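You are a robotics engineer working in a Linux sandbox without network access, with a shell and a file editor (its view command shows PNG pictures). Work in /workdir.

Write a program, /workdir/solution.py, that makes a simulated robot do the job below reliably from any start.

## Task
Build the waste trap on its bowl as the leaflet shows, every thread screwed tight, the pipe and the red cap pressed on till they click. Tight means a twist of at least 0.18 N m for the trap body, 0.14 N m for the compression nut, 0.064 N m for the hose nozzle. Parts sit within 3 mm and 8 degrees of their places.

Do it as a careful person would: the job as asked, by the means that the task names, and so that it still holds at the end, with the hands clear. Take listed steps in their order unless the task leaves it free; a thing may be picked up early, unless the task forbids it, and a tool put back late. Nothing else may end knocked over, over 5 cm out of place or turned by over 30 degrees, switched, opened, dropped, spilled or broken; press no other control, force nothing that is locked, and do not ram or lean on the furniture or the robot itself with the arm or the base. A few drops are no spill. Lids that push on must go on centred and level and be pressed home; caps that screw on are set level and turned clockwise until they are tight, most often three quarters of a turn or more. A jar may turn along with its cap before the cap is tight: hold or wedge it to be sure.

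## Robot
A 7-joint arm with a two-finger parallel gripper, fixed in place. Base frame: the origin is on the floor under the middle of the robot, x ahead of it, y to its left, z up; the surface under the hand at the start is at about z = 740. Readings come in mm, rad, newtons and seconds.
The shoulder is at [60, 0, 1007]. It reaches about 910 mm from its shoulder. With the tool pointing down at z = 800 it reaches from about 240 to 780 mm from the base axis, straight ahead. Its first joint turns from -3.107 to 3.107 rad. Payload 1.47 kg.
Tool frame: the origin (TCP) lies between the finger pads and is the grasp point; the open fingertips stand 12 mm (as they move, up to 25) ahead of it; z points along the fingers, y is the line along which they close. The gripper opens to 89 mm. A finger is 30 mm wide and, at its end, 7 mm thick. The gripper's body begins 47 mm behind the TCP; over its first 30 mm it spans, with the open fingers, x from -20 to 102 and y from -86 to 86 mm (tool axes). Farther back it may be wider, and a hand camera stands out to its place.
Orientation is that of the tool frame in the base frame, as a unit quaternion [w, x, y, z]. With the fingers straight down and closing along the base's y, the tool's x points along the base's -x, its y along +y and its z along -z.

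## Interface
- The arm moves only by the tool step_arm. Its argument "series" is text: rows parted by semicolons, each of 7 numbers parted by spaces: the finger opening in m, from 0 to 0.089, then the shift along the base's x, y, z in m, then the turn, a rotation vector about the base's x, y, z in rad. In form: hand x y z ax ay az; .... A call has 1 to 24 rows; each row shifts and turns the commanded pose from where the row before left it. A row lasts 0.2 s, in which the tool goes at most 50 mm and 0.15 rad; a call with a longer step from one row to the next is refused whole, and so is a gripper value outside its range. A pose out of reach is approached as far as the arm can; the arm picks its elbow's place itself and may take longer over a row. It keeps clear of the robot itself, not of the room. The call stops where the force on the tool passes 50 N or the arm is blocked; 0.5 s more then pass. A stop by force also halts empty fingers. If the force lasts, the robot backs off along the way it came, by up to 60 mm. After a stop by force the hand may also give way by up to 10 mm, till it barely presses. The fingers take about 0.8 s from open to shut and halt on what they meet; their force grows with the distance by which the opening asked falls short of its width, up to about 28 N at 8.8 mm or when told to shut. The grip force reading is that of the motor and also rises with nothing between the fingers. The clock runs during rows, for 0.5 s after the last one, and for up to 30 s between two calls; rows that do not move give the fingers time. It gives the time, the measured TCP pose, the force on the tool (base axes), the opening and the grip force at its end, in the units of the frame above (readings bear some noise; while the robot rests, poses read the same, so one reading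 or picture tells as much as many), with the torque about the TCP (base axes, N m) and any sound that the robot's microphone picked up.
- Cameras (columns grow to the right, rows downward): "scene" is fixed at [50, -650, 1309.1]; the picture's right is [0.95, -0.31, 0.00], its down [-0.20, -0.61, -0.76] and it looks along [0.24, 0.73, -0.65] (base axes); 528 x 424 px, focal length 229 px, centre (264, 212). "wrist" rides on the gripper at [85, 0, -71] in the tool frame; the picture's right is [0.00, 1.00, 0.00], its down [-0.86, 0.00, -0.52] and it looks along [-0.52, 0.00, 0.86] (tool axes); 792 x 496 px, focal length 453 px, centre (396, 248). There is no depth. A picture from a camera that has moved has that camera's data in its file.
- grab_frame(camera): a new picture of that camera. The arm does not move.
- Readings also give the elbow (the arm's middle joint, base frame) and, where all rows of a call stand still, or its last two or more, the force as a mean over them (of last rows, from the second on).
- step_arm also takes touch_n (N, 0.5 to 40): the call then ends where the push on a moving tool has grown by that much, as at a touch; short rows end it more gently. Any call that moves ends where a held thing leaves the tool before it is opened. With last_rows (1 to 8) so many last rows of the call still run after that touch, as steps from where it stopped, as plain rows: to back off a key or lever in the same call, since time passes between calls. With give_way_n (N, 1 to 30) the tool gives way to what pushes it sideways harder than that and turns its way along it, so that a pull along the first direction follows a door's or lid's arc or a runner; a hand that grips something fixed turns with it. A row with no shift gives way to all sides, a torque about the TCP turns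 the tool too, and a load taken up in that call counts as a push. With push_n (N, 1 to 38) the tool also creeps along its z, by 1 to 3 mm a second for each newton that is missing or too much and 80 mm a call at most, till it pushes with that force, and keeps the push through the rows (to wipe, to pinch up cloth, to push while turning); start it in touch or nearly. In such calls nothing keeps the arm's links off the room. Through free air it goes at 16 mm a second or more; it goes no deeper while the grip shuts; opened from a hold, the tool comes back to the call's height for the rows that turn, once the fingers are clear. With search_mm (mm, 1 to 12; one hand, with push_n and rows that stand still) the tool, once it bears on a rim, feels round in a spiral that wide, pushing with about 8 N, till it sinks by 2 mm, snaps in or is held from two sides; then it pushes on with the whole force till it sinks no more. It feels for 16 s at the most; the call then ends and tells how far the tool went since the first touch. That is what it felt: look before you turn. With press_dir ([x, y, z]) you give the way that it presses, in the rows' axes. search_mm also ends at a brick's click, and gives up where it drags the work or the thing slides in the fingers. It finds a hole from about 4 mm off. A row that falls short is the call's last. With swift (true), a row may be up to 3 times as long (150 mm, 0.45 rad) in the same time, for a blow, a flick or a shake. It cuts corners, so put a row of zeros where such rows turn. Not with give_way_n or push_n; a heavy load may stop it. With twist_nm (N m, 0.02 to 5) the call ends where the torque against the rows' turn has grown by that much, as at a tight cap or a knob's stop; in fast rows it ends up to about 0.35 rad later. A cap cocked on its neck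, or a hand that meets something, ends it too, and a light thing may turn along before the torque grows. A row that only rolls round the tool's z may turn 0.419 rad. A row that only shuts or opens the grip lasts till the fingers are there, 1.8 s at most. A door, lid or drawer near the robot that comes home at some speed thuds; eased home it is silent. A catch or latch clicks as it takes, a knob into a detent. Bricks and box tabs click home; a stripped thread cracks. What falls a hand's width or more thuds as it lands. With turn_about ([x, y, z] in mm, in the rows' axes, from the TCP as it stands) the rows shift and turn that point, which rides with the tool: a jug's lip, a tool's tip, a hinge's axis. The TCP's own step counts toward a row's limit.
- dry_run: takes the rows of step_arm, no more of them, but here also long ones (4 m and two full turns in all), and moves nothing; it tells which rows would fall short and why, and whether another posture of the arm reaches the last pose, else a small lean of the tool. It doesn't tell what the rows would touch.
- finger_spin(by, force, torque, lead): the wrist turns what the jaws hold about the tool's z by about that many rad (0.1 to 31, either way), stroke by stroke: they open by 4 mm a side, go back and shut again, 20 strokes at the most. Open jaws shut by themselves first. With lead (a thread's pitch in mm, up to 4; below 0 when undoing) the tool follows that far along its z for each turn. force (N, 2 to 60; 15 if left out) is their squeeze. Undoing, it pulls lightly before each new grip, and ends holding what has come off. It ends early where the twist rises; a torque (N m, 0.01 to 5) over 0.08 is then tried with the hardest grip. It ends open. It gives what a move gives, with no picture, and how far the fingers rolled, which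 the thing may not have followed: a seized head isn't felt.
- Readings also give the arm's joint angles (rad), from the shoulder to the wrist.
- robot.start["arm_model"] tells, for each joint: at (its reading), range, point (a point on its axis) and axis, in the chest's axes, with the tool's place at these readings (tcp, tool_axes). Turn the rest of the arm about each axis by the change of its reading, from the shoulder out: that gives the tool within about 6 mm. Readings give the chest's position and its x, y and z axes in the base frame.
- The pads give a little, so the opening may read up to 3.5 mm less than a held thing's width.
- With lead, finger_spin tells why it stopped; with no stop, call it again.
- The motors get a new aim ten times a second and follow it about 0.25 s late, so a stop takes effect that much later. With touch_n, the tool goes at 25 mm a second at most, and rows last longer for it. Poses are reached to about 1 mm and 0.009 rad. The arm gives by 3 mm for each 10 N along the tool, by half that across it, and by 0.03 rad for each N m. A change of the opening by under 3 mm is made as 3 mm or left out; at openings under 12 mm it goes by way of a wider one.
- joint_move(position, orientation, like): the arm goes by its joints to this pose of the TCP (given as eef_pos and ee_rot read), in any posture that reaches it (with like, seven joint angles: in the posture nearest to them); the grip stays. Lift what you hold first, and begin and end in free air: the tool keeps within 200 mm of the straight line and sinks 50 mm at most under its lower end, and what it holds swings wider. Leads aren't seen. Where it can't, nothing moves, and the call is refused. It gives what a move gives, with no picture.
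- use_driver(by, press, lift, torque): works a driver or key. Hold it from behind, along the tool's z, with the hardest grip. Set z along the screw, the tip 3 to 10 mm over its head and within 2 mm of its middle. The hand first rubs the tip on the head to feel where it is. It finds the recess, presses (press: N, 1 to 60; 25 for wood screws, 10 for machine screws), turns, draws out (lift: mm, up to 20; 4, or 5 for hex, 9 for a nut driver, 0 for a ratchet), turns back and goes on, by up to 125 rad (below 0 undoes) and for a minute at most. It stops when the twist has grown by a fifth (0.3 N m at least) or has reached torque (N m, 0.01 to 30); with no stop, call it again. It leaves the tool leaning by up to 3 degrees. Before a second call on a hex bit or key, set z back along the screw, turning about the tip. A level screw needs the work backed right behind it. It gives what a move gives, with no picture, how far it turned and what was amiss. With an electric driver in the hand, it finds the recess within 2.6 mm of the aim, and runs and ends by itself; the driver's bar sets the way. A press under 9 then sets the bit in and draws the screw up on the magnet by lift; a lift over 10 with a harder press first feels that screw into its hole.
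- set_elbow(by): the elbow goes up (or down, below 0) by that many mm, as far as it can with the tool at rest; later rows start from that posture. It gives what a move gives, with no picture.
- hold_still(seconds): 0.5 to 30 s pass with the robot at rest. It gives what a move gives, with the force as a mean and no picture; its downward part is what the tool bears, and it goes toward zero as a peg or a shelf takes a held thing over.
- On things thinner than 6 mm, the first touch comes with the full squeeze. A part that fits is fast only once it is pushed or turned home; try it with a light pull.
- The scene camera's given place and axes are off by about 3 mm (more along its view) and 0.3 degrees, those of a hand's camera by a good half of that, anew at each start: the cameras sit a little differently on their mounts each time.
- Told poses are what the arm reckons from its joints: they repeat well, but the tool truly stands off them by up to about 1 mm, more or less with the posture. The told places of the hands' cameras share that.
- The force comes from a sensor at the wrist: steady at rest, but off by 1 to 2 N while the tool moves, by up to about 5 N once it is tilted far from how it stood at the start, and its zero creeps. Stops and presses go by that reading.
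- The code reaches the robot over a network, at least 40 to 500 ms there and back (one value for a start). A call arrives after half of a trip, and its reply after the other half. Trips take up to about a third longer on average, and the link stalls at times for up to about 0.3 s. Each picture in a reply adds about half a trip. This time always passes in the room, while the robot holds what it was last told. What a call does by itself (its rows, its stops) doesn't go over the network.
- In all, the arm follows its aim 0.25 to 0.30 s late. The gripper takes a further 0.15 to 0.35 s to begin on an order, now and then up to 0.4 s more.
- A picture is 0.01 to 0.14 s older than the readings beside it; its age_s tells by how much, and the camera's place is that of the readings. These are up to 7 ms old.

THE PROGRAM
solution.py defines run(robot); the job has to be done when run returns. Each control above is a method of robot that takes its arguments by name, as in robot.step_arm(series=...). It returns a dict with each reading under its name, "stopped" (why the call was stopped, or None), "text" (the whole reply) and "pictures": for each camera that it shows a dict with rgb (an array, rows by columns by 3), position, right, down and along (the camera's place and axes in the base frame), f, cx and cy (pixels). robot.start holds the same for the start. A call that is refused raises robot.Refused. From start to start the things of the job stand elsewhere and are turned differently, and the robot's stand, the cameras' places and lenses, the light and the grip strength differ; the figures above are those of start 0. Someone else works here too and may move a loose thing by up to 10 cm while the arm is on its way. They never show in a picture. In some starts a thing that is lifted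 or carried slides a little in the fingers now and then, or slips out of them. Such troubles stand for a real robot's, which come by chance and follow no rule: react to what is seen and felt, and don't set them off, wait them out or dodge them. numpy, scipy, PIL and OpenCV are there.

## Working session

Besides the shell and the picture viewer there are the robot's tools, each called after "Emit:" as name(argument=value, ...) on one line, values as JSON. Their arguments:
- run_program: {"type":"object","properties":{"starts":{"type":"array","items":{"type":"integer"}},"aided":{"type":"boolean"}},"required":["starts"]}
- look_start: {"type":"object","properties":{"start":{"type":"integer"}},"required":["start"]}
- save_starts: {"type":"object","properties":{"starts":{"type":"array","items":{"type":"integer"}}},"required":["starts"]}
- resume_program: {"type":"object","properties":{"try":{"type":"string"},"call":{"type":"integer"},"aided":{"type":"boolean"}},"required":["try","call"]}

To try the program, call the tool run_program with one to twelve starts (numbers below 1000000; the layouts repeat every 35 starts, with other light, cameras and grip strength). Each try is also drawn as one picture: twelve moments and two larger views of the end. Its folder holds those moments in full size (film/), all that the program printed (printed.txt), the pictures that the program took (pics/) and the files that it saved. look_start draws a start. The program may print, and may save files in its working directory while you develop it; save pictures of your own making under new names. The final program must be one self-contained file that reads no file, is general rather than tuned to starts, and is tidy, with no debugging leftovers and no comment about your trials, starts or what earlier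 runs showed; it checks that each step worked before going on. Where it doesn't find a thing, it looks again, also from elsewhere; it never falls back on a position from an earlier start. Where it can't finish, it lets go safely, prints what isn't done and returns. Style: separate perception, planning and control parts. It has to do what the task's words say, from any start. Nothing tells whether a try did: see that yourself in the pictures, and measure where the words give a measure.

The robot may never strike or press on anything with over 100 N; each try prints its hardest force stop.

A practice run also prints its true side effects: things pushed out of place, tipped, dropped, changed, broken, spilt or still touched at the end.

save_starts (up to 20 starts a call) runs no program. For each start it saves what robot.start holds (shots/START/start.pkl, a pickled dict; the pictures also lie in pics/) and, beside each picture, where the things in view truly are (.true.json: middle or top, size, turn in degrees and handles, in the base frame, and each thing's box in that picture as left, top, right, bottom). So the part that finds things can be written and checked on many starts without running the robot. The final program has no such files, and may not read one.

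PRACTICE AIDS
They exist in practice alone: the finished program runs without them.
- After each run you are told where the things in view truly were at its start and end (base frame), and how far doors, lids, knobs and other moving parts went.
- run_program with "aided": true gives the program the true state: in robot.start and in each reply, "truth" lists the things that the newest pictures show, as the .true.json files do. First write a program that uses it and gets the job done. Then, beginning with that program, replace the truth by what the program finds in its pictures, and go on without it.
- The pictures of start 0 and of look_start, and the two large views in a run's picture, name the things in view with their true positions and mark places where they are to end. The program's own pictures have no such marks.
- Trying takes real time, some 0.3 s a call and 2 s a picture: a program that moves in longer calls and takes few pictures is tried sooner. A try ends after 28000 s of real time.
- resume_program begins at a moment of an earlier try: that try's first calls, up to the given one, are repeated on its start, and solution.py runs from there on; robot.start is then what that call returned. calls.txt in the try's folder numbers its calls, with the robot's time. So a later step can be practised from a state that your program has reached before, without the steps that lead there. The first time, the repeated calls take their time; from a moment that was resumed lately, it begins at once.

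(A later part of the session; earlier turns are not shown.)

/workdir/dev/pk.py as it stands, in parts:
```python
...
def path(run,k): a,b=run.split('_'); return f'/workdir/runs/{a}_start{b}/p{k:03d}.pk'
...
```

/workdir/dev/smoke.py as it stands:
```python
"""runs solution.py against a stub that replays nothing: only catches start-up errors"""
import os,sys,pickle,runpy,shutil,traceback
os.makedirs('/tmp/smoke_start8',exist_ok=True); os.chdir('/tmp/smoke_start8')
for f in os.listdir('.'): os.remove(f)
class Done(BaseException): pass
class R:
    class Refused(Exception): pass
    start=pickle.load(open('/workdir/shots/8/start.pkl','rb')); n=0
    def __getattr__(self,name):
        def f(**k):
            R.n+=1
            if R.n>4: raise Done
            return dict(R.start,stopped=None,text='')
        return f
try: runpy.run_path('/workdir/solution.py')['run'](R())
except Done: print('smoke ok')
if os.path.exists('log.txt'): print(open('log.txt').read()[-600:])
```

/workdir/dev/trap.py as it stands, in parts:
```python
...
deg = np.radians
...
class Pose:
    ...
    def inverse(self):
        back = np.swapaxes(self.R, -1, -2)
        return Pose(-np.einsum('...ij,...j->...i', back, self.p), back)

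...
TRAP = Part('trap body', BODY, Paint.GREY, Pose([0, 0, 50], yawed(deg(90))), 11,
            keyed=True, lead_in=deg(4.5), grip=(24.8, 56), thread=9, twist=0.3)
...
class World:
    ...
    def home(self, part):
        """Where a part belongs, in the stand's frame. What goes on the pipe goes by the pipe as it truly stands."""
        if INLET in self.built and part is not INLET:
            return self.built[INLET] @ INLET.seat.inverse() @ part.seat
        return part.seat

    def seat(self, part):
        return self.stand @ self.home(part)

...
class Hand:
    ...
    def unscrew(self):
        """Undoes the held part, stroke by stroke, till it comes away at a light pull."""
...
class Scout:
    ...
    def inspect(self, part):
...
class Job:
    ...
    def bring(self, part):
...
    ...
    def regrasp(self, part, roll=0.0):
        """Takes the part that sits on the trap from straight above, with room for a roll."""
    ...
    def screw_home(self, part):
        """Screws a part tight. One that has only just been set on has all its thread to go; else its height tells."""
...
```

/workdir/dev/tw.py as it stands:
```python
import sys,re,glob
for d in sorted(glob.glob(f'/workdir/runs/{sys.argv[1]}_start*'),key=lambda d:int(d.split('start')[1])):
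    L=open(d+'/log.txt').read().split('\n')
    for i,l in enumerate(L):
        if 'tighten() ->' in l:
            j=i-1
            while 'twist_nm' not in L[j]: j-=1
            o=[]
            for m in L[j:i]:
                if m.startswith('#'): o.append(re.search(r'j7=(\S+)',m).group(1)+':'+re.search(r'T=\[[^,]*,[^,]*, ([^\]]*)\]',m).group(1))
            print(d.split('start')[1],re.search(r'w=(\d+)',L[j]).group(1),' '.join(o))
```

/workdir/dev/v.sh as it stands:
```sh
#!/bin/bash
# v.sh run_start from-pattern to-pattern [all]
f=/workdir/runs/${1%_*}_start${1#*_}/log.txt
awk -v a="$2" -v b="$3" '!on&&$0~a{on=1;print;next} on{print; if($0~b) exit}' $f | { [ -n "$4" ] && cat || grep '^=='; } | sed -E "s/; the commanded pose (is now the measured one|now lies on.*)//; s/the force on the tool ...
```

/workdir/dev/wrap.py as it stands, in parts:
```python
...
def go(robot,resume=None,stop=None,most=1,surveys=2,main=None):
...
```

```bash
cd /workdir && W=180 dev/v.sh 035_1 'set_on' 'END' | grep -vE 'carry|close_on'
```

```text
= set_on() #105 t=170
= hover() #105 t=170
= read_hold() -> <[-1.2 -0.3 79. ] t178.4 y57.7> true@0:[410.0, 397.0, 857.0] t2 y-142.0 z[820.0, 894.0]
= track_stand() -> True <[402.7 407.8 739.4] t0.0 y-148.5>true@0:[403.0, 407.0, 770.0] t0 y-148.0 z[740.0, 801.0]
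= hover -> <[402.7 407.8 789.4] t0.0 y-54.0> 
= touch_down() -> -0.909 
= screw_home(trap body) #110 t=191
= press() -> 3.31 
= screw(17.8) #114 t=199
= tighten() -> 0.37 
= screw -> True 
= inspect(trap body) #150 t=270
= track_stand() -> True <[402.5 407.3 739.3] t0.0 y-148.4>true@0:[403.0, 407.0, 770.0] t0 y-148.0 z[740.0, 801.0]
= read_on_trap() -> S(<[402.6 407.5 790. ] t0.1 y-59.6> o0.99 s0.46 m1.25) mid[409.2 396.2 825. ] true@0:[409.0, 396.0, 825.0] t0 y-150.0 z[790.0, 860.0] cpu4
= inspect -> <[402.6 407.5 790. ] t0.1 y-59.6> 
= regrasp(trap body) #158 t=279
= track_stand() -> True <[402.4 407.6 739.2] t0.0 y-148.4>true@0:[403.0, 407.0, 770.0] t0 y-148.0 z[740.0, 801.0]
= unscrew() #167 t=296
= recover() #194 t=362
= put_down(<[286.2 590.7 752.1] t0.2 y124.1>) #194 t=362
= read_hold() -> <[-2.5 0.5 76.9] t177.4 y-42.0> true@0:[279.0, 601.0, 815.0] t3 y31.0 z[777.0, 853.0]
= touch_down() -> -3.4 
= find_loose(trap body) #202 t=384
= search(trap body [pic29 pic30]) -> S(<[286.1 590.7 752.5] t0.0 y123.1> o0.95 s0.51 m1.48) mid[279. 601.6 787.5] true@0:[279.0, 601.0, 787.0] t0 y33.0 z[752.0, 822.0] cpu4
= find_loose -> <[286.1 590.7 752.5] t0.0 y123.1> 
= transfer() -> T(G(w50/64 <[-0. 0. 78.9] t180.0 y-39.1>) rest None) 
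= pick(G(w50/64 <[-0. 0. 78.9] t180.0 y-39.1>)) #210 t=391
= recheck(trap body pic31) -> <[286.1 590.7 752.6] t0.0 y123.0> mid[279. 601.7 787.6] true@0:[279.0, 601.0, 787.0] t0 y33.0 z[752.0, 822.0]
= read_hold() -> <[-0.1 -0. 79.3] t179.9 y-39.1> true@0:[279.0, 601.0, 811.0] t0 y33.0 z[776.0, 846.0]
= set_on() #223 t=412
= hover() #223 t=412
= read_hold() -> <[0.1 0. 79.2] t179.9 y-39.0> true@0:[411.0, 397.0, 857.0] t0 y-144.0 z[822.0, 892.0]
= track_stand() -> True <[402.4 407.7 739.1] t0.0 y-148.4>true@0:[403.0, 407.0, 770.0] t0 y-148.0 z[740.0, 801.0]
= hover -> <[402.4 407.7 789.1] t0.0 y-53.9> 
= touch_down() -> -1.17 
= screw_home(trap body) #229 t=431
= press() -> 5.07 
= screw(18.4) #233 t=435
= tighten() -> 0.365 
= screw -> True 
= inspect(trap body) #263 t=501
= track_stand() -> True <[402.4 407.5 739.6] t0.0 y-148.3>true@0:[403.0, 407.0, 770.0] t0 y-148.0 z[740.0, 801.0]
= read_on_trap() -> S(<[402.4 407.7 790.1] t0.1 y-59.8> o0.98 s0.47 m1.26) mid[408.9 396.3 825.1] true@0:[409.0, 396.0, 825.0] t0 y-150.0 z[790.0, 860.0] cpu4
= inspect -> <[402.4 407.7 790.1] t0.1 y-59.8> 
= regrasp(trap body) #271 t=509
= track_stand() -> True <[402.7 407.6 739.2] t0.0 y-148.4>true@0:[403.0, 407.0, 770.0] t0 y-148.0 z[740.0, 801.0]
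= unscrew() #280 t=525
= recover() #307 t=592
= put_down(<[281.9 588.8 752. ] t0.0 y104.0>) #307 t=592
= read_hold() -> <[0.3 0.2 77.4] t179.7 y-40.9> true@0:[280.0, 602.0, 817.0] t0 y10.0 z[781.0, 852.0]
= touch_down() -> -2.67 
= find_loose(trap body) #315 t=614
= search(trap body [pic38 pic39]) -> S(<[282.3 588.4 752.6] t0.0 y103.8> o0.95 s0.50 m1.46) mid[279.2 601.1 787.6] true@0:[279.0, 601.0, 787.0] t0 y14.0 z[752.0, 822.0] cpu4
= find_loose -> <[282.3 588.4 752.6] t0.0 y103.8> 
= transfer() -> T(G(w50/64 <[0. 0. 78.9] t180.0 y-34.5>) rest None) 
= pick(G(w50/64 <[0. 0. 78.9] t180.0 y-34.5>)) #323 t=621
= recheck(trap body pic40) -> <[282.1 588.6 752.8] t0.0 y103.7> mid[279. 601.3 787.8] true@0:[279.0, 601.0, 787.0] t0 y14.0 z[752.0, 822.0]
= read_hold() -> <[-0. 0.4 79.2] t179.7 y-34.5> true@0:[280.0, 601.0, 812.0] t0 y14.0 z[777.0, 847.0]
= set_on() #336 t=642
= hover() #336 t=642
= read_hold() -> <[0.2 0. 79.1] t179.7 y-34.5> true@0:[411.0, 398.0, 856.0] t0 y-144.0 z[821.0, 891.0]
= track_stand() -> True <[402.7 407.6 739.3] t0.0 y-148.2>true@0:[403.0, 407.0, 770.0] t0 y-148.0 z[740.0, 801.0]
= hover -> <[402.7 407.6 789.3] t0.0 y-53.7> 
= touch_down() -> -1.22 
= screw_home(trap body) #342 t=662
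= press() -> 4.25 
= screw(18.4) #345 t=664
= tighten() -> 0.63 
= screw -> True 
= inspect(trap body) #383 t=739
= track_stand() -> True <[402.1 407.2 739.3] t0.0 y-148.4>true@0:[403.0, 407.0, 770.0] t0 y-148.0 z[740.0, 801.0]
= read_on_trap() -> S(<[402.3 407.4 790. ] t0.1 y-59.8> o0.98 s0.46 m1.23) mid[408.8 396.1 825. ] true@0:[409.0, 396.0, 825.0] t0 y-150.0 z[790.0, 860.0] cpu4
= inspect -> <[402.3 407.4 790. ] t0.1 y-59.8> 
= regrasp(trap body) #391 t=746
= track_stand() -> True <[402.7 407.8 739.2] t0.0 y-148.4>true@0:[403.0, 407.0, 770.0] t0 y-148.0 z[740.0, 801.0]
= unscrew() #400 t=762
= recover() #427 t=829
= put_down(<[281.6 588.9 752.2] t0.3 y103.0>) #427 t=829
= read_hold() -> <[0.6 -0.3 77.8] t179.9 y-39.8> true@0:[280.0, 601.0, 817.0] t0 y9.0 z[782.0, 852.0]
= touch_down() -> -3.7 
= find_loose(trap body) #435 t=851
= search(trap body [pic47 pic48]) -> S(<[281.9 588.3 752.9] t0.0 y102.8> o0.95 s0.51 m1.48) mid[279. 601. 787.9] true@0:[280.0, 601.0, 787.0] t0 y13.0 z[752.0, 822.0] cpu4
= find_loose -> <[281.9 588.3 752.9] t0.0 y102.8> 
= transfer() -> T(G(w50/64 <[-0. 0. 78.9] t180.0 y-33.4>) rest None) 
= pick(G(w50/64 <[-0. 0. 78.9] t180.0 y-33.4>)) #443 t=858
= recheck(trap body pic49) -> <[282.1 588.6 752.8] t0.0 y102.7> mid[279.2 601.3 787.8] true@0:[280.0, 601.0, 787.0] t0 y13.0 z[752.0, 822.0]
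= read_hold() -> <[-0. 0.1 79.4] t179.8 y-33.6> true@0:[280.0, 601.0, 812.0] t0 y13.0 z[777.0, 847.0]
= set_on() #456 t=878
= hover() #456 t=878
= read_hold() -> <[0.4 -0. 79.3] t179.8 y-33.6> true@0:[411.0, 397.0, 857.0] t0 y-144.0 z[822.0, 892.0]
= track_stand() -> True <[402.5 407.6 739.1] t0.0 y-148.3>true@0:[403.0, 407.0, 770.0] t0 y-148.0 z[740.0, 801.0]
= hover -> <[402.5 407.6 789.1] t0.0 y-53.8> 
= touch_down() -> -0.961 
= screw_home(trap body) #462 t=898
= press() -> 4.1 
= screw(18.4) #465 t=901
= tighten() -> 0.44 
= screw -> True 
= inspect(trap body) #499 t=976
= track_stand() -> True <[402. 407.4 739.6] t0.0 y-150.9>true@0:[402.0, 408.0, 770.0] t0 y-151.0 z[740.0, 801.0]
= read_on_trap() -> S(<[402.1 407.5 790.2] t0.2 y-61.3> o0.98 s0.47 m1.24) mid[408.3 396. 825.2] true@0:[409.0, 396.0, 825.0] t0 y-152.0 z[790.0, 860.0] cpu4
= inspect -> <[402.1 407.5 790.2] t0.2 y-61.3> 
= regrasp(trap body) #507 t=983
= track_stand() -> True <[402.2 407.6 739.6] t0.0 y-151.2>true@0:[402.0, 408.0, 770.0] t0 y-151.0 z[740.0, 801.0]
= unscrew() #516 t=999
= ABORT
= END t=1066 cpu=65
```

```bash
cd /workdir && cat > solution.py <<'E'
import sys; sys.path.insert(0,'/workdir/dev')
import wrap as dev,trap
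from trap import *
def main(job):
    job.bring(TRAP) if False else None
    for k,a in enumerate((30,10,-15,60)):
        TRAP.lead_in=deg(a)
        job.bring(TRAP); job.screw_home(TRAP); job.world.perched[TRAP]=job.world.home(TRAP)
        seen=job.scout.inspect(TRAP); print(a,np.degrees((job.world.seat(TRAP).inverse()@seen).yaw))
        if k<3: job.regrasp(TRAP); job.hand.unscrew()
def run(robot): dev.go(robot,resume='/workdir/runs/033_start1/ck1.pk',most=3,surveys=4,main=main)
E
python3 dev/smoke.py | tail -1
```

```text
(no output)
```

Emit:
resume_program(try="033_start1", call=86, aided=true)

```text
start 1: the program ran to its end; ended at 506 s after 174 calls; force stops 0; side effects: st body is still touched; picture: runs/036_start1/film.png
truly, at the start (base frame, mm): trap bowl stand middle [403.0, 407.0, 770.0], turned -148.0 degrees; sealing ring middle [222.0, 529.0, 768.0], turned -51.0 degrees; compression washer middle [160.0, 607.0, 769.0], turned -51.0 degrees; flat washer middle [633.0, 172.0, 768.0], turned -35.0 degrees; trap body middle [277.0, 647.0, 787.0], turned -78.0 degrees; compression nut middle [232.0, 737.0, 761.0], turned -51.0 degrees; inlet pipe middle [732.0, 217.0, 764.0], turned 83.0 degrees; hose nozzle middle [599.0, 234.0, 769.0], turned 163.0 degrees; blanking cap middle [618.0, 332.0, 758.0], turned -55.0 degrees; trap parts board middle [246.0, 612.0, 754.0], turned -51.0 degrees
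truly, at the end (base frame, mm): trap bowl stand middle [403.0, 407.0, 770.0], turned -149.0 degrees; sealing ring middle [403.0, 408.0, 788.0], turned -78.0 degrees; compression washer middle [160.0, 607.0, 769.0], turned -51.0 degrees; flat washer middle [633.0, 172.0, 768.0], turned -35.0 degrees; trap body middle [414.0, 414.0, 865.0], turned -57.0 degrees; compression nut middle [232.0, 737.0, 761.0], turned -51.0 degrees; inlet pipe middle [732.0, 217.0, 764.0], turned 83.0 degrees; hose nozzle middle [599.0, 234.0, 769.0], turned 163.0 degrees; blanking cap middle [618.0, 332.0, 758.0], turned -55.0 degrees; trap parts board middle [246.0, 612.0, 754.0], turned -51.0 degrees; inlet parts board middle [624.0, 264.0, 759.0], turned -35.0 degrees; trap leaflet middle [636.0, 652.0, 873.0], turned -46.0 degrees
30 23.72918209830982
10 4.8538430878245045
CRASH
```

```bash
cd /workdir && grep -A14 CRASH runs/036_start1/log.txt | cut -c1-160; W=170 dev/v.sh 036_1 'set_on' 'CRASH' | grep -E 'read_hold|read_on|set_on|tighten|SETBACK|hover'; python3 dev/tw.py 036; python3 dev/tw.py 035
```

```text
== CRASH Traceback (most recent call last):
  File "/workdir/dev/wrap.py", line 112, in go
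    try: main(job) if main else job.run()
         ~~~~^^^^^
  File "solution.py", line 8, in main
    job.bring(TRAP); job.screw_home(TRAP); job.world.perched[TRAP]=job.world.home(TRAP)
    ~~~~~~~~~^^^^^^
  File "/workdir/dev/trap.py", line 2276, in bring
    return self.set_on()
           ~~~~~~~~~~~^^
  File "/workdir/dev/wrap.py", line 35, in g
    try: r=f(*a,**k)
           ~^^^^^^^^
  File "/workdir/dev/trap.py", line 2344, in set_on
    seat, height = self.hover(), arm.aim.p[2]
= set_on() #105 t=171
= hover() #105 t=171
= read_hold() -> <[0.2 -0. 79.1] t179.8 y59.9> true@0:[413.0, 401.0, 857.0] t0 y-119.0 z[822.0, 892.0]
= hover -> <[402.6 407.7 789.4] t0.0 y-28.4> 
= tighten() -> 0.49 
= read_on_trap() -> S(<[402.4 407.4 789.9] t0.1 y-34.8> o0.99 s0.45 m1.21) mid[413.1 399.9 824.9] true@0:[414.0, 400.0, 825.0] t0 y-125.0 z[790.0, 860.0] cpu4
= set_on() #181 t=340
= hover() #181 t=340
= read_hold() -> <[0.7 0.1 78.3] t179.6 y137.1> true@0:[411.0, 398.0, 856.0] t0 y-139.0 z[821.0, 891.0]
= hover -> <[402.7 407.6 789.4] t0.0 y-48.7> 
= tighten() -> 0.47 
= read_on_trap() -> S(<[402.5 407.5 790. ] t0.1 y-53.7> o0.98 s0.46 m1.23) mid[410.2 396.9 825. ] true@0:[411.0, 397.0, 825.0] t0 y-144.0 z[790.0, 860.0] cpu4
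= set_on() #260 t=506
= hover() #260 t=506
= hover SETBACK the trap is out of reach in this grasp
= set_on SETBACK the trap is out of reach in this grasp
1 49 2.26:0.06 2.26:0.36 2.27:0.17 2.27:0.73 2.28:0.25
1 49 1.47:-0.1 1.47:0.14 1.49:0.5 1.50:0.44
1 48 -2.62:-0.1 -2.60:0.15 -2.58:0.26 -2.56:0.34 -2.56:0.01 -2.54:0.19 -2.53:0.24 -2.51:0.56 -2.50:0.18
1 48 -1.05:-0.23 -1.04:0.57 -1.04:0.16
1 48 -1.13:-0.03 -1.12:0.06 -1.10:0.14 -1.08:0.09 -1.06:0.38 -1.05:0.14 -1.05:0.31 -1.04:0.07 -1.03:0.3 -1.01:0.68 -1.00:0.58
1 50 -0.76:-0.05 -0.75:0.12 -0.73:0.2 -0.71:0.2 -0.69:0.17 -0.68:0.39 -0.68:0.49
```

```bash
cd /workdir; ls; ls dev dev/src; wc -l dev/src/*; cat dev/src/60_job*
```

```text
data
dev
dev_old
out
pics
runs
shots
solution.py
start0
dev:
__pycache__
build.py
crop.py
data.py
ed.py
geo.py
lg.sh
ly.pkl
meas.py
meas2.py
mont.py
ov.py
par.sh
pk.py
sh.py
smoke.py
sol_dev.py
src
src_v1
src_v2
sum.py
trap.py
truth.py
tw.py
v.sh
viz.py
wrap.py
xlib.py
yw.py

dev/src:
00_head.py
10_shapes.py
15_kit.py
20_vision.py
24_layout.py
26_parts.py
28_world.py
30_chain.py
40_plan.py
50_control.py
60_job.py
   135 dev/src/00_head.py
   223 dev/src/10_shapes.py
    74 dev/src/15_kit.py
   210 dev/src/20_vision.py
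   105 dev/src/24_layout.py
   266 dev/src/26_parts.py
   184 dev/src/28_world.py
    81 dev/src/30_chain.py
   458 dev/src/40_plan.py
   337 dev/src/50_control.py
   369 dev/src/60_job.py
  2442 total


# ======================================================================================
# The job
# ======================================================================================

class Scout:
    """Takes the camera to things, and keeps the world up to date with what it shows."""

    MOST_SURVEYS = 8
    NEAR, FAR = 250, 430        # distances to look from

    def __init__(self, hand):
        self.hand, self.arm, self.planner, self.world = hand, hand.arm, hand.planner, hand.world
        self.surveys = 0

    def survey(self):
        """Looks the whole table over."""
        if self.surveys == self.MOST_SURVEYS:
            raise Setback('it is nowhere on the table')
        world, pictures, tools = self.world, [], self.planner.sweep(self.surveys % 2)
        self.surveys += 1
        self.arm.set_opening(89)
        for tool, q, reached in zip(tools, *self.planner.chain.solve(tools)):
            if reached:
                if pictures or world.stand is None:
                    self.arm.go_by_joints(tool, q)
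                else:
                    self.hand.travel(tool, q)
                pictures.append(self.hand.picture())
        if not world.read_layout(pictures, self.arm.width):
            raise Setback("the bowl's stand is not to be seen")
        world.read_parts(pictures, [part for part in PARTS if part not in world.built])

    def look_at(self, target, distance, but=None):
        """Two pictures of a point, from well apart."""
        pictures = []
        for tool, q in self.planner.views(target, distance, but, self.hand.grasp is not None):
            self.hand.travel(tool, q)
            pictures.append(self.hand.picture(past_load=True))
        return pictures

    def find_stand(self):
        """Finds the stand after it has been moved."""
        for distance in (370, 430, 490):
            pictures = self.look_at(self.world.stand.p + 40 * UP, distance)
            if pictures and self.world.read_stand(pictures):
                return
        raise Setback("the bowl's stand is not to be seen")

    def locate(self, part):
        """Finds a part from close by: on the trap if it left the hand there, else on the table."""
        world = self.world
        if part not in world.perched and part in world.left and flat_distance(world.left[part].p, world.seat(part).p) < 45:
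            world.perched[part] = Pose(world.home(part).p, yawed(world.left[part].yaw - world.stand.yaw))
        pose = self.inspect(part) if part in world.perched else None
        return self.find_loose(part) if pose is None else pose

    def find_loose(self, part):
        """Looks for a part where it was, then round there, then all over the table."""
        world, distance, surveys = self.world, self.NEAR, self.surveys
        self.arm.set_opening(89)
        target = self.last_place(part)
        for _ in range(8):
            if target is None:
                if self.surveys > surveys + 1:
                    break
                self.survey()
                target, distance = self.last_place(part) if part in world.loose else None, self.NEAR
                continue
            pictures = self.look_at(target, distance, part)
            if world.stand_has_moved(pictures):
                self.find_stand()
            world.read_parts(pictures, world.moved_parts(pictures, part))
            sighting = search(part, pictures, world)
            if sighting:
                world.loose[part] = sighting.pose
                if distance == self.NEAR and flat_distance(self.last_place(part), target) < 60:
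                    world.left.pop(part, None)
                    return sighting.pose
                target, distance = self.last_place(part), self.NEAR
            else:
                world.loose.pop(part, None)
                target, distance = (target if distance == self.NEAR else None), self.FAR
        raise Setback('it is not to be seen')

    def last_place(self, part):
        if part in self.world.loose:
            return self.world.loose[part].apply(part.shape.middle)
        if part in self.world.left:
            return np.array([*self.world.left[part].apply(part.shape.middle)[:2], TABLE + 2 * SLAB])
        return None

    def confirm(self, part):
        """Looks at a part once more from the standoff."""
        pose = self.world.recheck(part, self.hand.picture())
        if pose is None:
            raise Setback('it is no longer where it was')
        return pose

    def measure_hold(self, picture):
        grasp = self.hand.grasp
        grasp.hold = read_hold(grasp.part, grasp.hold, self.arm.pose, picture)

    def inspect(self, part):
        """The pose of the part that was put on the trap, or None if it isn't there."""
        world = self.world
        self.arm.set_opening(89)
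        for _ in range(2):
            pictures = self.look_at(world.seat(part).apply(part.shape.middle), 210, part)
            if pictures and world.track_stand(pictures, [(part.shape, world.stand @ world.perched[part])]):
                world.read_yaws(pictures)
                sighting = world.read_on_trap(part, (world.stand @ world.perched.pop(part)).yaw, pictures)
                if sighting:
                    world.perched[part] = world.stand.inverse() @ sighting.pose
                return sighting and sighting.pose
            self.find_stand()
        raise Setback('the trap could not be measured')

    def sight_trap(self, part):
        """Measures the trap, with a part on it, from where the hand is."""
        picture = self.hand.picture()
        if not self.world.track_stand([picture], [(part.shape, self.world.stand @ self.world.perched[part])]):
            raise Setback('the trap has been moved')
        return picture


class Job:
    """Builds the trap, part by part."""

    TRIES = 10              # for each part
    CLICK_FORCE = 46.0      # a push fit goes home under less than this
    THUMB_FORCE = 12.0      # to press down what has no click to pass

    def __init__(self, robot):
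        self.arm, self.world = Arm(robot), World()
        self.planner = Planner(Chain(robot.start), self.world)
        self.hand = Hand(self.arm, self.planner)
        self.scout = Scout(self.hand)
        self.clicks = 0         # how many clicks had been heard when the part at hand was picked up

    def run(self):
        for part in PARTS:
            if not self.fit(part):
                break
        self.stand_clear()
        left = [part.name for part in PARTS if part not in self.world.built]
        print('Not done: ' + ', '.join(left) + '.' if left else 'The trap is built.')

    def fit(self, part):
        """Gets a part home. After a setback it goes on from how things then stand."""
        self.planner.failed.clear()
        for _ in range(self.TRIES):
            try:
                self.bring(part)
                self.finish(part)
                return True
            except Setback as setback:
                print(f'{part.name}: {setback}')
                self.recover()
        return False

    def recover(self):
        """Backs off, and sets down what the hand still holds."""
        hand, planner = self.hand, self.planner
        if self.world.stand is None:
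            return
        try:
            if hand.grasp and hand.grasp.part in self.world.perched:
                hand.let_go()
            hand.back_off()
            if hand.grasp:
                part, pose = hand.grasp.part, hand.held
                turns = [resting_turn(hand.grasp, tilts) for tilts in ([0], [part.laid, -part.laid], [np.pi])][part is INLET:]
                rests = (planner.resting_place(hand.grasp, R, planner.spots(part, pose.p)) for R in [*turns, pose.R])
                rest = next((rest for rest in rests if rest is not None), None)
                if rest is not None:
                    self.put_down(rest)
        except Setback as setback:
            print(setback)

    def stand_clear(self):
        """Leaves the hand empty and well over everything."""
        arm, hand = self.arm, self.hand
        if self.world.stand is None:
            return
        try:
            if hand.grasp:
                hand.touch_down(arm.aim.shifted(-10 * UP), 3, arm.pose.p[2] - TABLE)
                hand.let_go()
            q = self.planner.raised(arm.q, self.world.top() + 80, arm.opening, None)
            if q is not None:
                hand.go_over(self.planner.chain.forward(q)[0][0], q)
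        except Setback as setback:
            print(setback)

    # ---- from the table to the trap

    def bring(self, part):
        """Gets a part onto the trap, after turning it or fetching it nearer if need be."""
        for _ in range(4):
            if self.hand.grasp:
                return self.set_on()
            pose = self.scout.locate(part)
            if self.world.entered(part, pose):
                self.world.loose.pop(part, None)
                self.world.perched[part] = self.world.stand.inverse() @ pose
                return
            self.world.loose[part] = pose
            transfer = self.planner.transfer(part, pose, self.arm.q)
            if transfer is None:
                self.planner.failed.clear()
                raise Setback('there is no way to grip it')
            self.pick(transfer.grasp)
            if transfer.rest is not None:
                self.put_down(transfer.rest)
        raise Setback('it does not come to lie as it should')

    def pick(self, grasp):
        part, hand = grasp.part, self.hand
        self.arm.set_opening(grasp.opening)
        hand.travel(grasp.tool(self.world.loose[part]).backed(STANDOFF))
        hand.close_on(grasp, self.planner.above_floor(grasp, self.scout.confirm(part)))
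        hand.lift()
        self.clicks = self.arm.clicks
        self.scout.measure_hold(hand.picture())

    def put_down(self, rest):
        hand = self.hand
        hand.travel(hand.grasp.tool(rest).shifted(30 * UP))
        self.scout.measure_hold(hand.picture())
        hand.set_down(rest)

    def hover(self):
        """Holds the part over its seat, and measures both. Gives the pose that it would have on the seat."""
        hand, world, grasp = self.hand, self.world, self.hand.grasp
        part = grasp.part
        for _ in range(5):
            pose = self.planner.over_seat(grasp)
            if pose is None:
                raise Setback('the trap is out of reach in this grasp')
            hand.travel(grasp.tool(pose).shifted((part.mouth + HOVER) * UP))
            picture, pose = hand.picture(), world.stand.inverse() @ pose
            self.scout.measure_hold(picture)
            held = hand.held
            if not world.track_stand([picture], [(part.shape, held)]):
                self.scout.find_stand()
            elif flat_distance(held.p, (world.stand @ pose).p) < 5 and held.tilt < deg(5):
                return world.stand @ pose
        raise Setback('the trap could not be measured')

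    def lower(self, seat):
        """Lowers the held part onto the trap. Gives whether it has met the trap as it should."""
        hand, grasp, part = self.hand, self.hand.grasp, self.hand.grasp.part
        if part.clicks:
            tool = grasp.tool(seat.shifted(4 * (part is INLET) * UP))
            entry = grasp.tool(seat.shifted(part.mouth * UP))
            if hand.touch_down(entry, 3, entry.p[2] - tool.p[2]) is not None:
                hand.press(15 if part is INLET else 6, tool.p[2] + 2)
            return self.world.entered(part, hand.held) and not self.world.stand_has_moved([hand.picture()])
        entry = seat.shifted(part.mouth * UP)
        if part.wall:
            entry = entry.turned(turn(deg(4) * unit(np.cross(grasp.tool(entry).p - entry.p, UP))), entry.p)
        over = hand.touch_down(grasp.tool(entry), 1.5 if part.ring else 3, 7)
        return over is not None and over < (3 if part.ring else 1.5)

    def set_on(self):
        """Puts the held part on the trap, as far as this grasp takes it."""
        arm, hand, world, part = self.arm, self.hand, self.world, self.hand.grasp.part
        for _ in range(3):
            seat, height = self.hover(), arm.aim.p[2]
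            if self.lower(seat):
                pose = world.stand.inverse() @ hand.held
                if part.ring:
                    hand.let_go()
                if not (part.ring and hand.grasp):
                    world.perched[part] = pose
                    return
            arm.shift((height - arm.aim.p[2]) * UP, 4)
        raise Setback('it does not go on')

    # ---- home

    def finish(self, part):
        """Takes the part that sits on the trap home, and checks the result."""
        world = self.world
        (self.screw_home if part.thread else self.press_home)(part)
        world.perched[part] = world.home(part)
        seen = self.scout.inspect(part)
        if seen is None:
            raise Setback('it is not on the trap')
        miss = world.seat(part).inverse() @ seen
        if np.linalg.norm(miss.p) > 2.5 or miss.tilt > deg(6):
            raise Setback('it does not sit as it should')
        if part.keyed and abs(miss.yaw - part.lead_in) > deg(4.5 if part.thread else 3):
            if part.thread:
                self.regrasp(part)
                self.hand.unscrew()
            raise Setback('it does not face as it should')
        del world.perched[part]
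        world.built[part] = world.home(part) @ Pose(R=yawed(miss.yaw * part.keyed))

    def regrasp(self, part, roll=0.0):
        """Takes the part that sits on the trap from straight above, with room for a roll."""
        arm, hand, world, (radius, height) = self.arm, self.hand, self.world, part.grip
        hand.let_go()
        opening, pose = 2 * radius + Hand.REGRIP, Pose(world.perched[part].p, yawed(world.perched[part].yaw))
        tool = self.planner.from_above(part, opening, world.stand @ pose, height, roll)
        if tool is None:
            raise Setback('the trap is out of reach')
        arm.set_opening(opening)
        hand.travel(tool.backed(STANDOFF))
        grasp = Grasp(part, tool.inverse() @ world.stand @ pose, 2 * radius, opening)
        picture = self.scout.sight_trap(part)
        seen = refine(part.shape, world.stand @ pose, [picture], SEATED, (7, 5, 3, 2, 1.5))[0]
        hand.close_on(grasp, Pose(seen.p, yawed(seen.yaw if part.keyed else (world.stand @ pose).yaw)))

    def screw_home(self, part):
        """Screws a part tight. One that has only just been set on has all its thread to go; else its height tells."""
        arm, hand, world = self.arm, self.hand, self.world
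        height = min(world.perched[part].p[2] - world.home(part).p[2], part.thread)
        free = THREAD_ANGLE - 0.45 if hand.grasp else THREAD_ANGLE * max(height - 1.5, 0) / part.thread
        if hand.grasp is None or angle_between(arm.pose.axis, -UP) > deg(6):
            self.regrasp(part)
        hand.press(3, arm.pose.p[2] - 4)
        if not hand.screw(free):
            raise Setback('it did not come tight')
        hand.let_go()

    def press_home(self, part):
        """Turns a part to its mark, if it has one, and presses it down: a push fit till it clicks, a ring till it lies flat."""
        arm, hand, world = self.arm, self.hand, self.world
        roll = wrap(world.perched[part].yaw - part.seat.yaw)
        if part.keyed and abs(roll) > deg(2):
            self.regrasp(part, roll)
            hand.turn_by(wrap(hand.held.yaw - world.seat(part).yaw), 0.1, hand.held.p, 0, twist_nm=0.5)
            world.perched[part] = world.stand.inverse() @ hand.held
        hand.let_go()
        if part.clicks:
            wanted = self.CLICK_FORCE if arm.clicks == self.clicks else self.THUMB_FORCE
            force, _ = self.thumb(part, wanted)
            if arm.clicks == self.clicks and force < wanted - 2:
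                raise Setback('it did not click')
        elif not any(self.thumb(part, self.THUMB_FORCE, across)[1] < 2
                     for across in heading(bearing(arm.pose.R[:, 1]) + deg([0, 90, 45, 135]))):
            raise Setback('it does not go down')

    def thumb(self, part, force, across=None):
        """Presses the part on the trap down with the fingertips. Gives the force, and how far over its seat it then is."""
        arm, hand, world = self.arm, self.hand, self.world
        planned = world.seat(part)
        tool = self.planner.from_above(part, part.thumb, planned, part.shape.height, across=across)
        if tool is None:
            raise Setback('the trap is out of reach')
        arm.set_opening(part.thumb)
        hand.travel(tool.backed(30))
        self.scout.sight_trap(part)
        tool = tool.shifted(world.seat(part).p - planned.p)
        over = hand.touch_down(tool, 2, 6)
        if over is None or part.clicks and over > 0.6 * part.mouth:
            raise Setback('the fingers did not meet it where they should')
        force = hand.press(force, tool.p[2] - 10, till_click=part.clicks)
        over = arm.pose.p[2] - tool.p[2]
        hand.withdraw(30)
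        return force, over


def run(robot):
    Job(robot).run()
```

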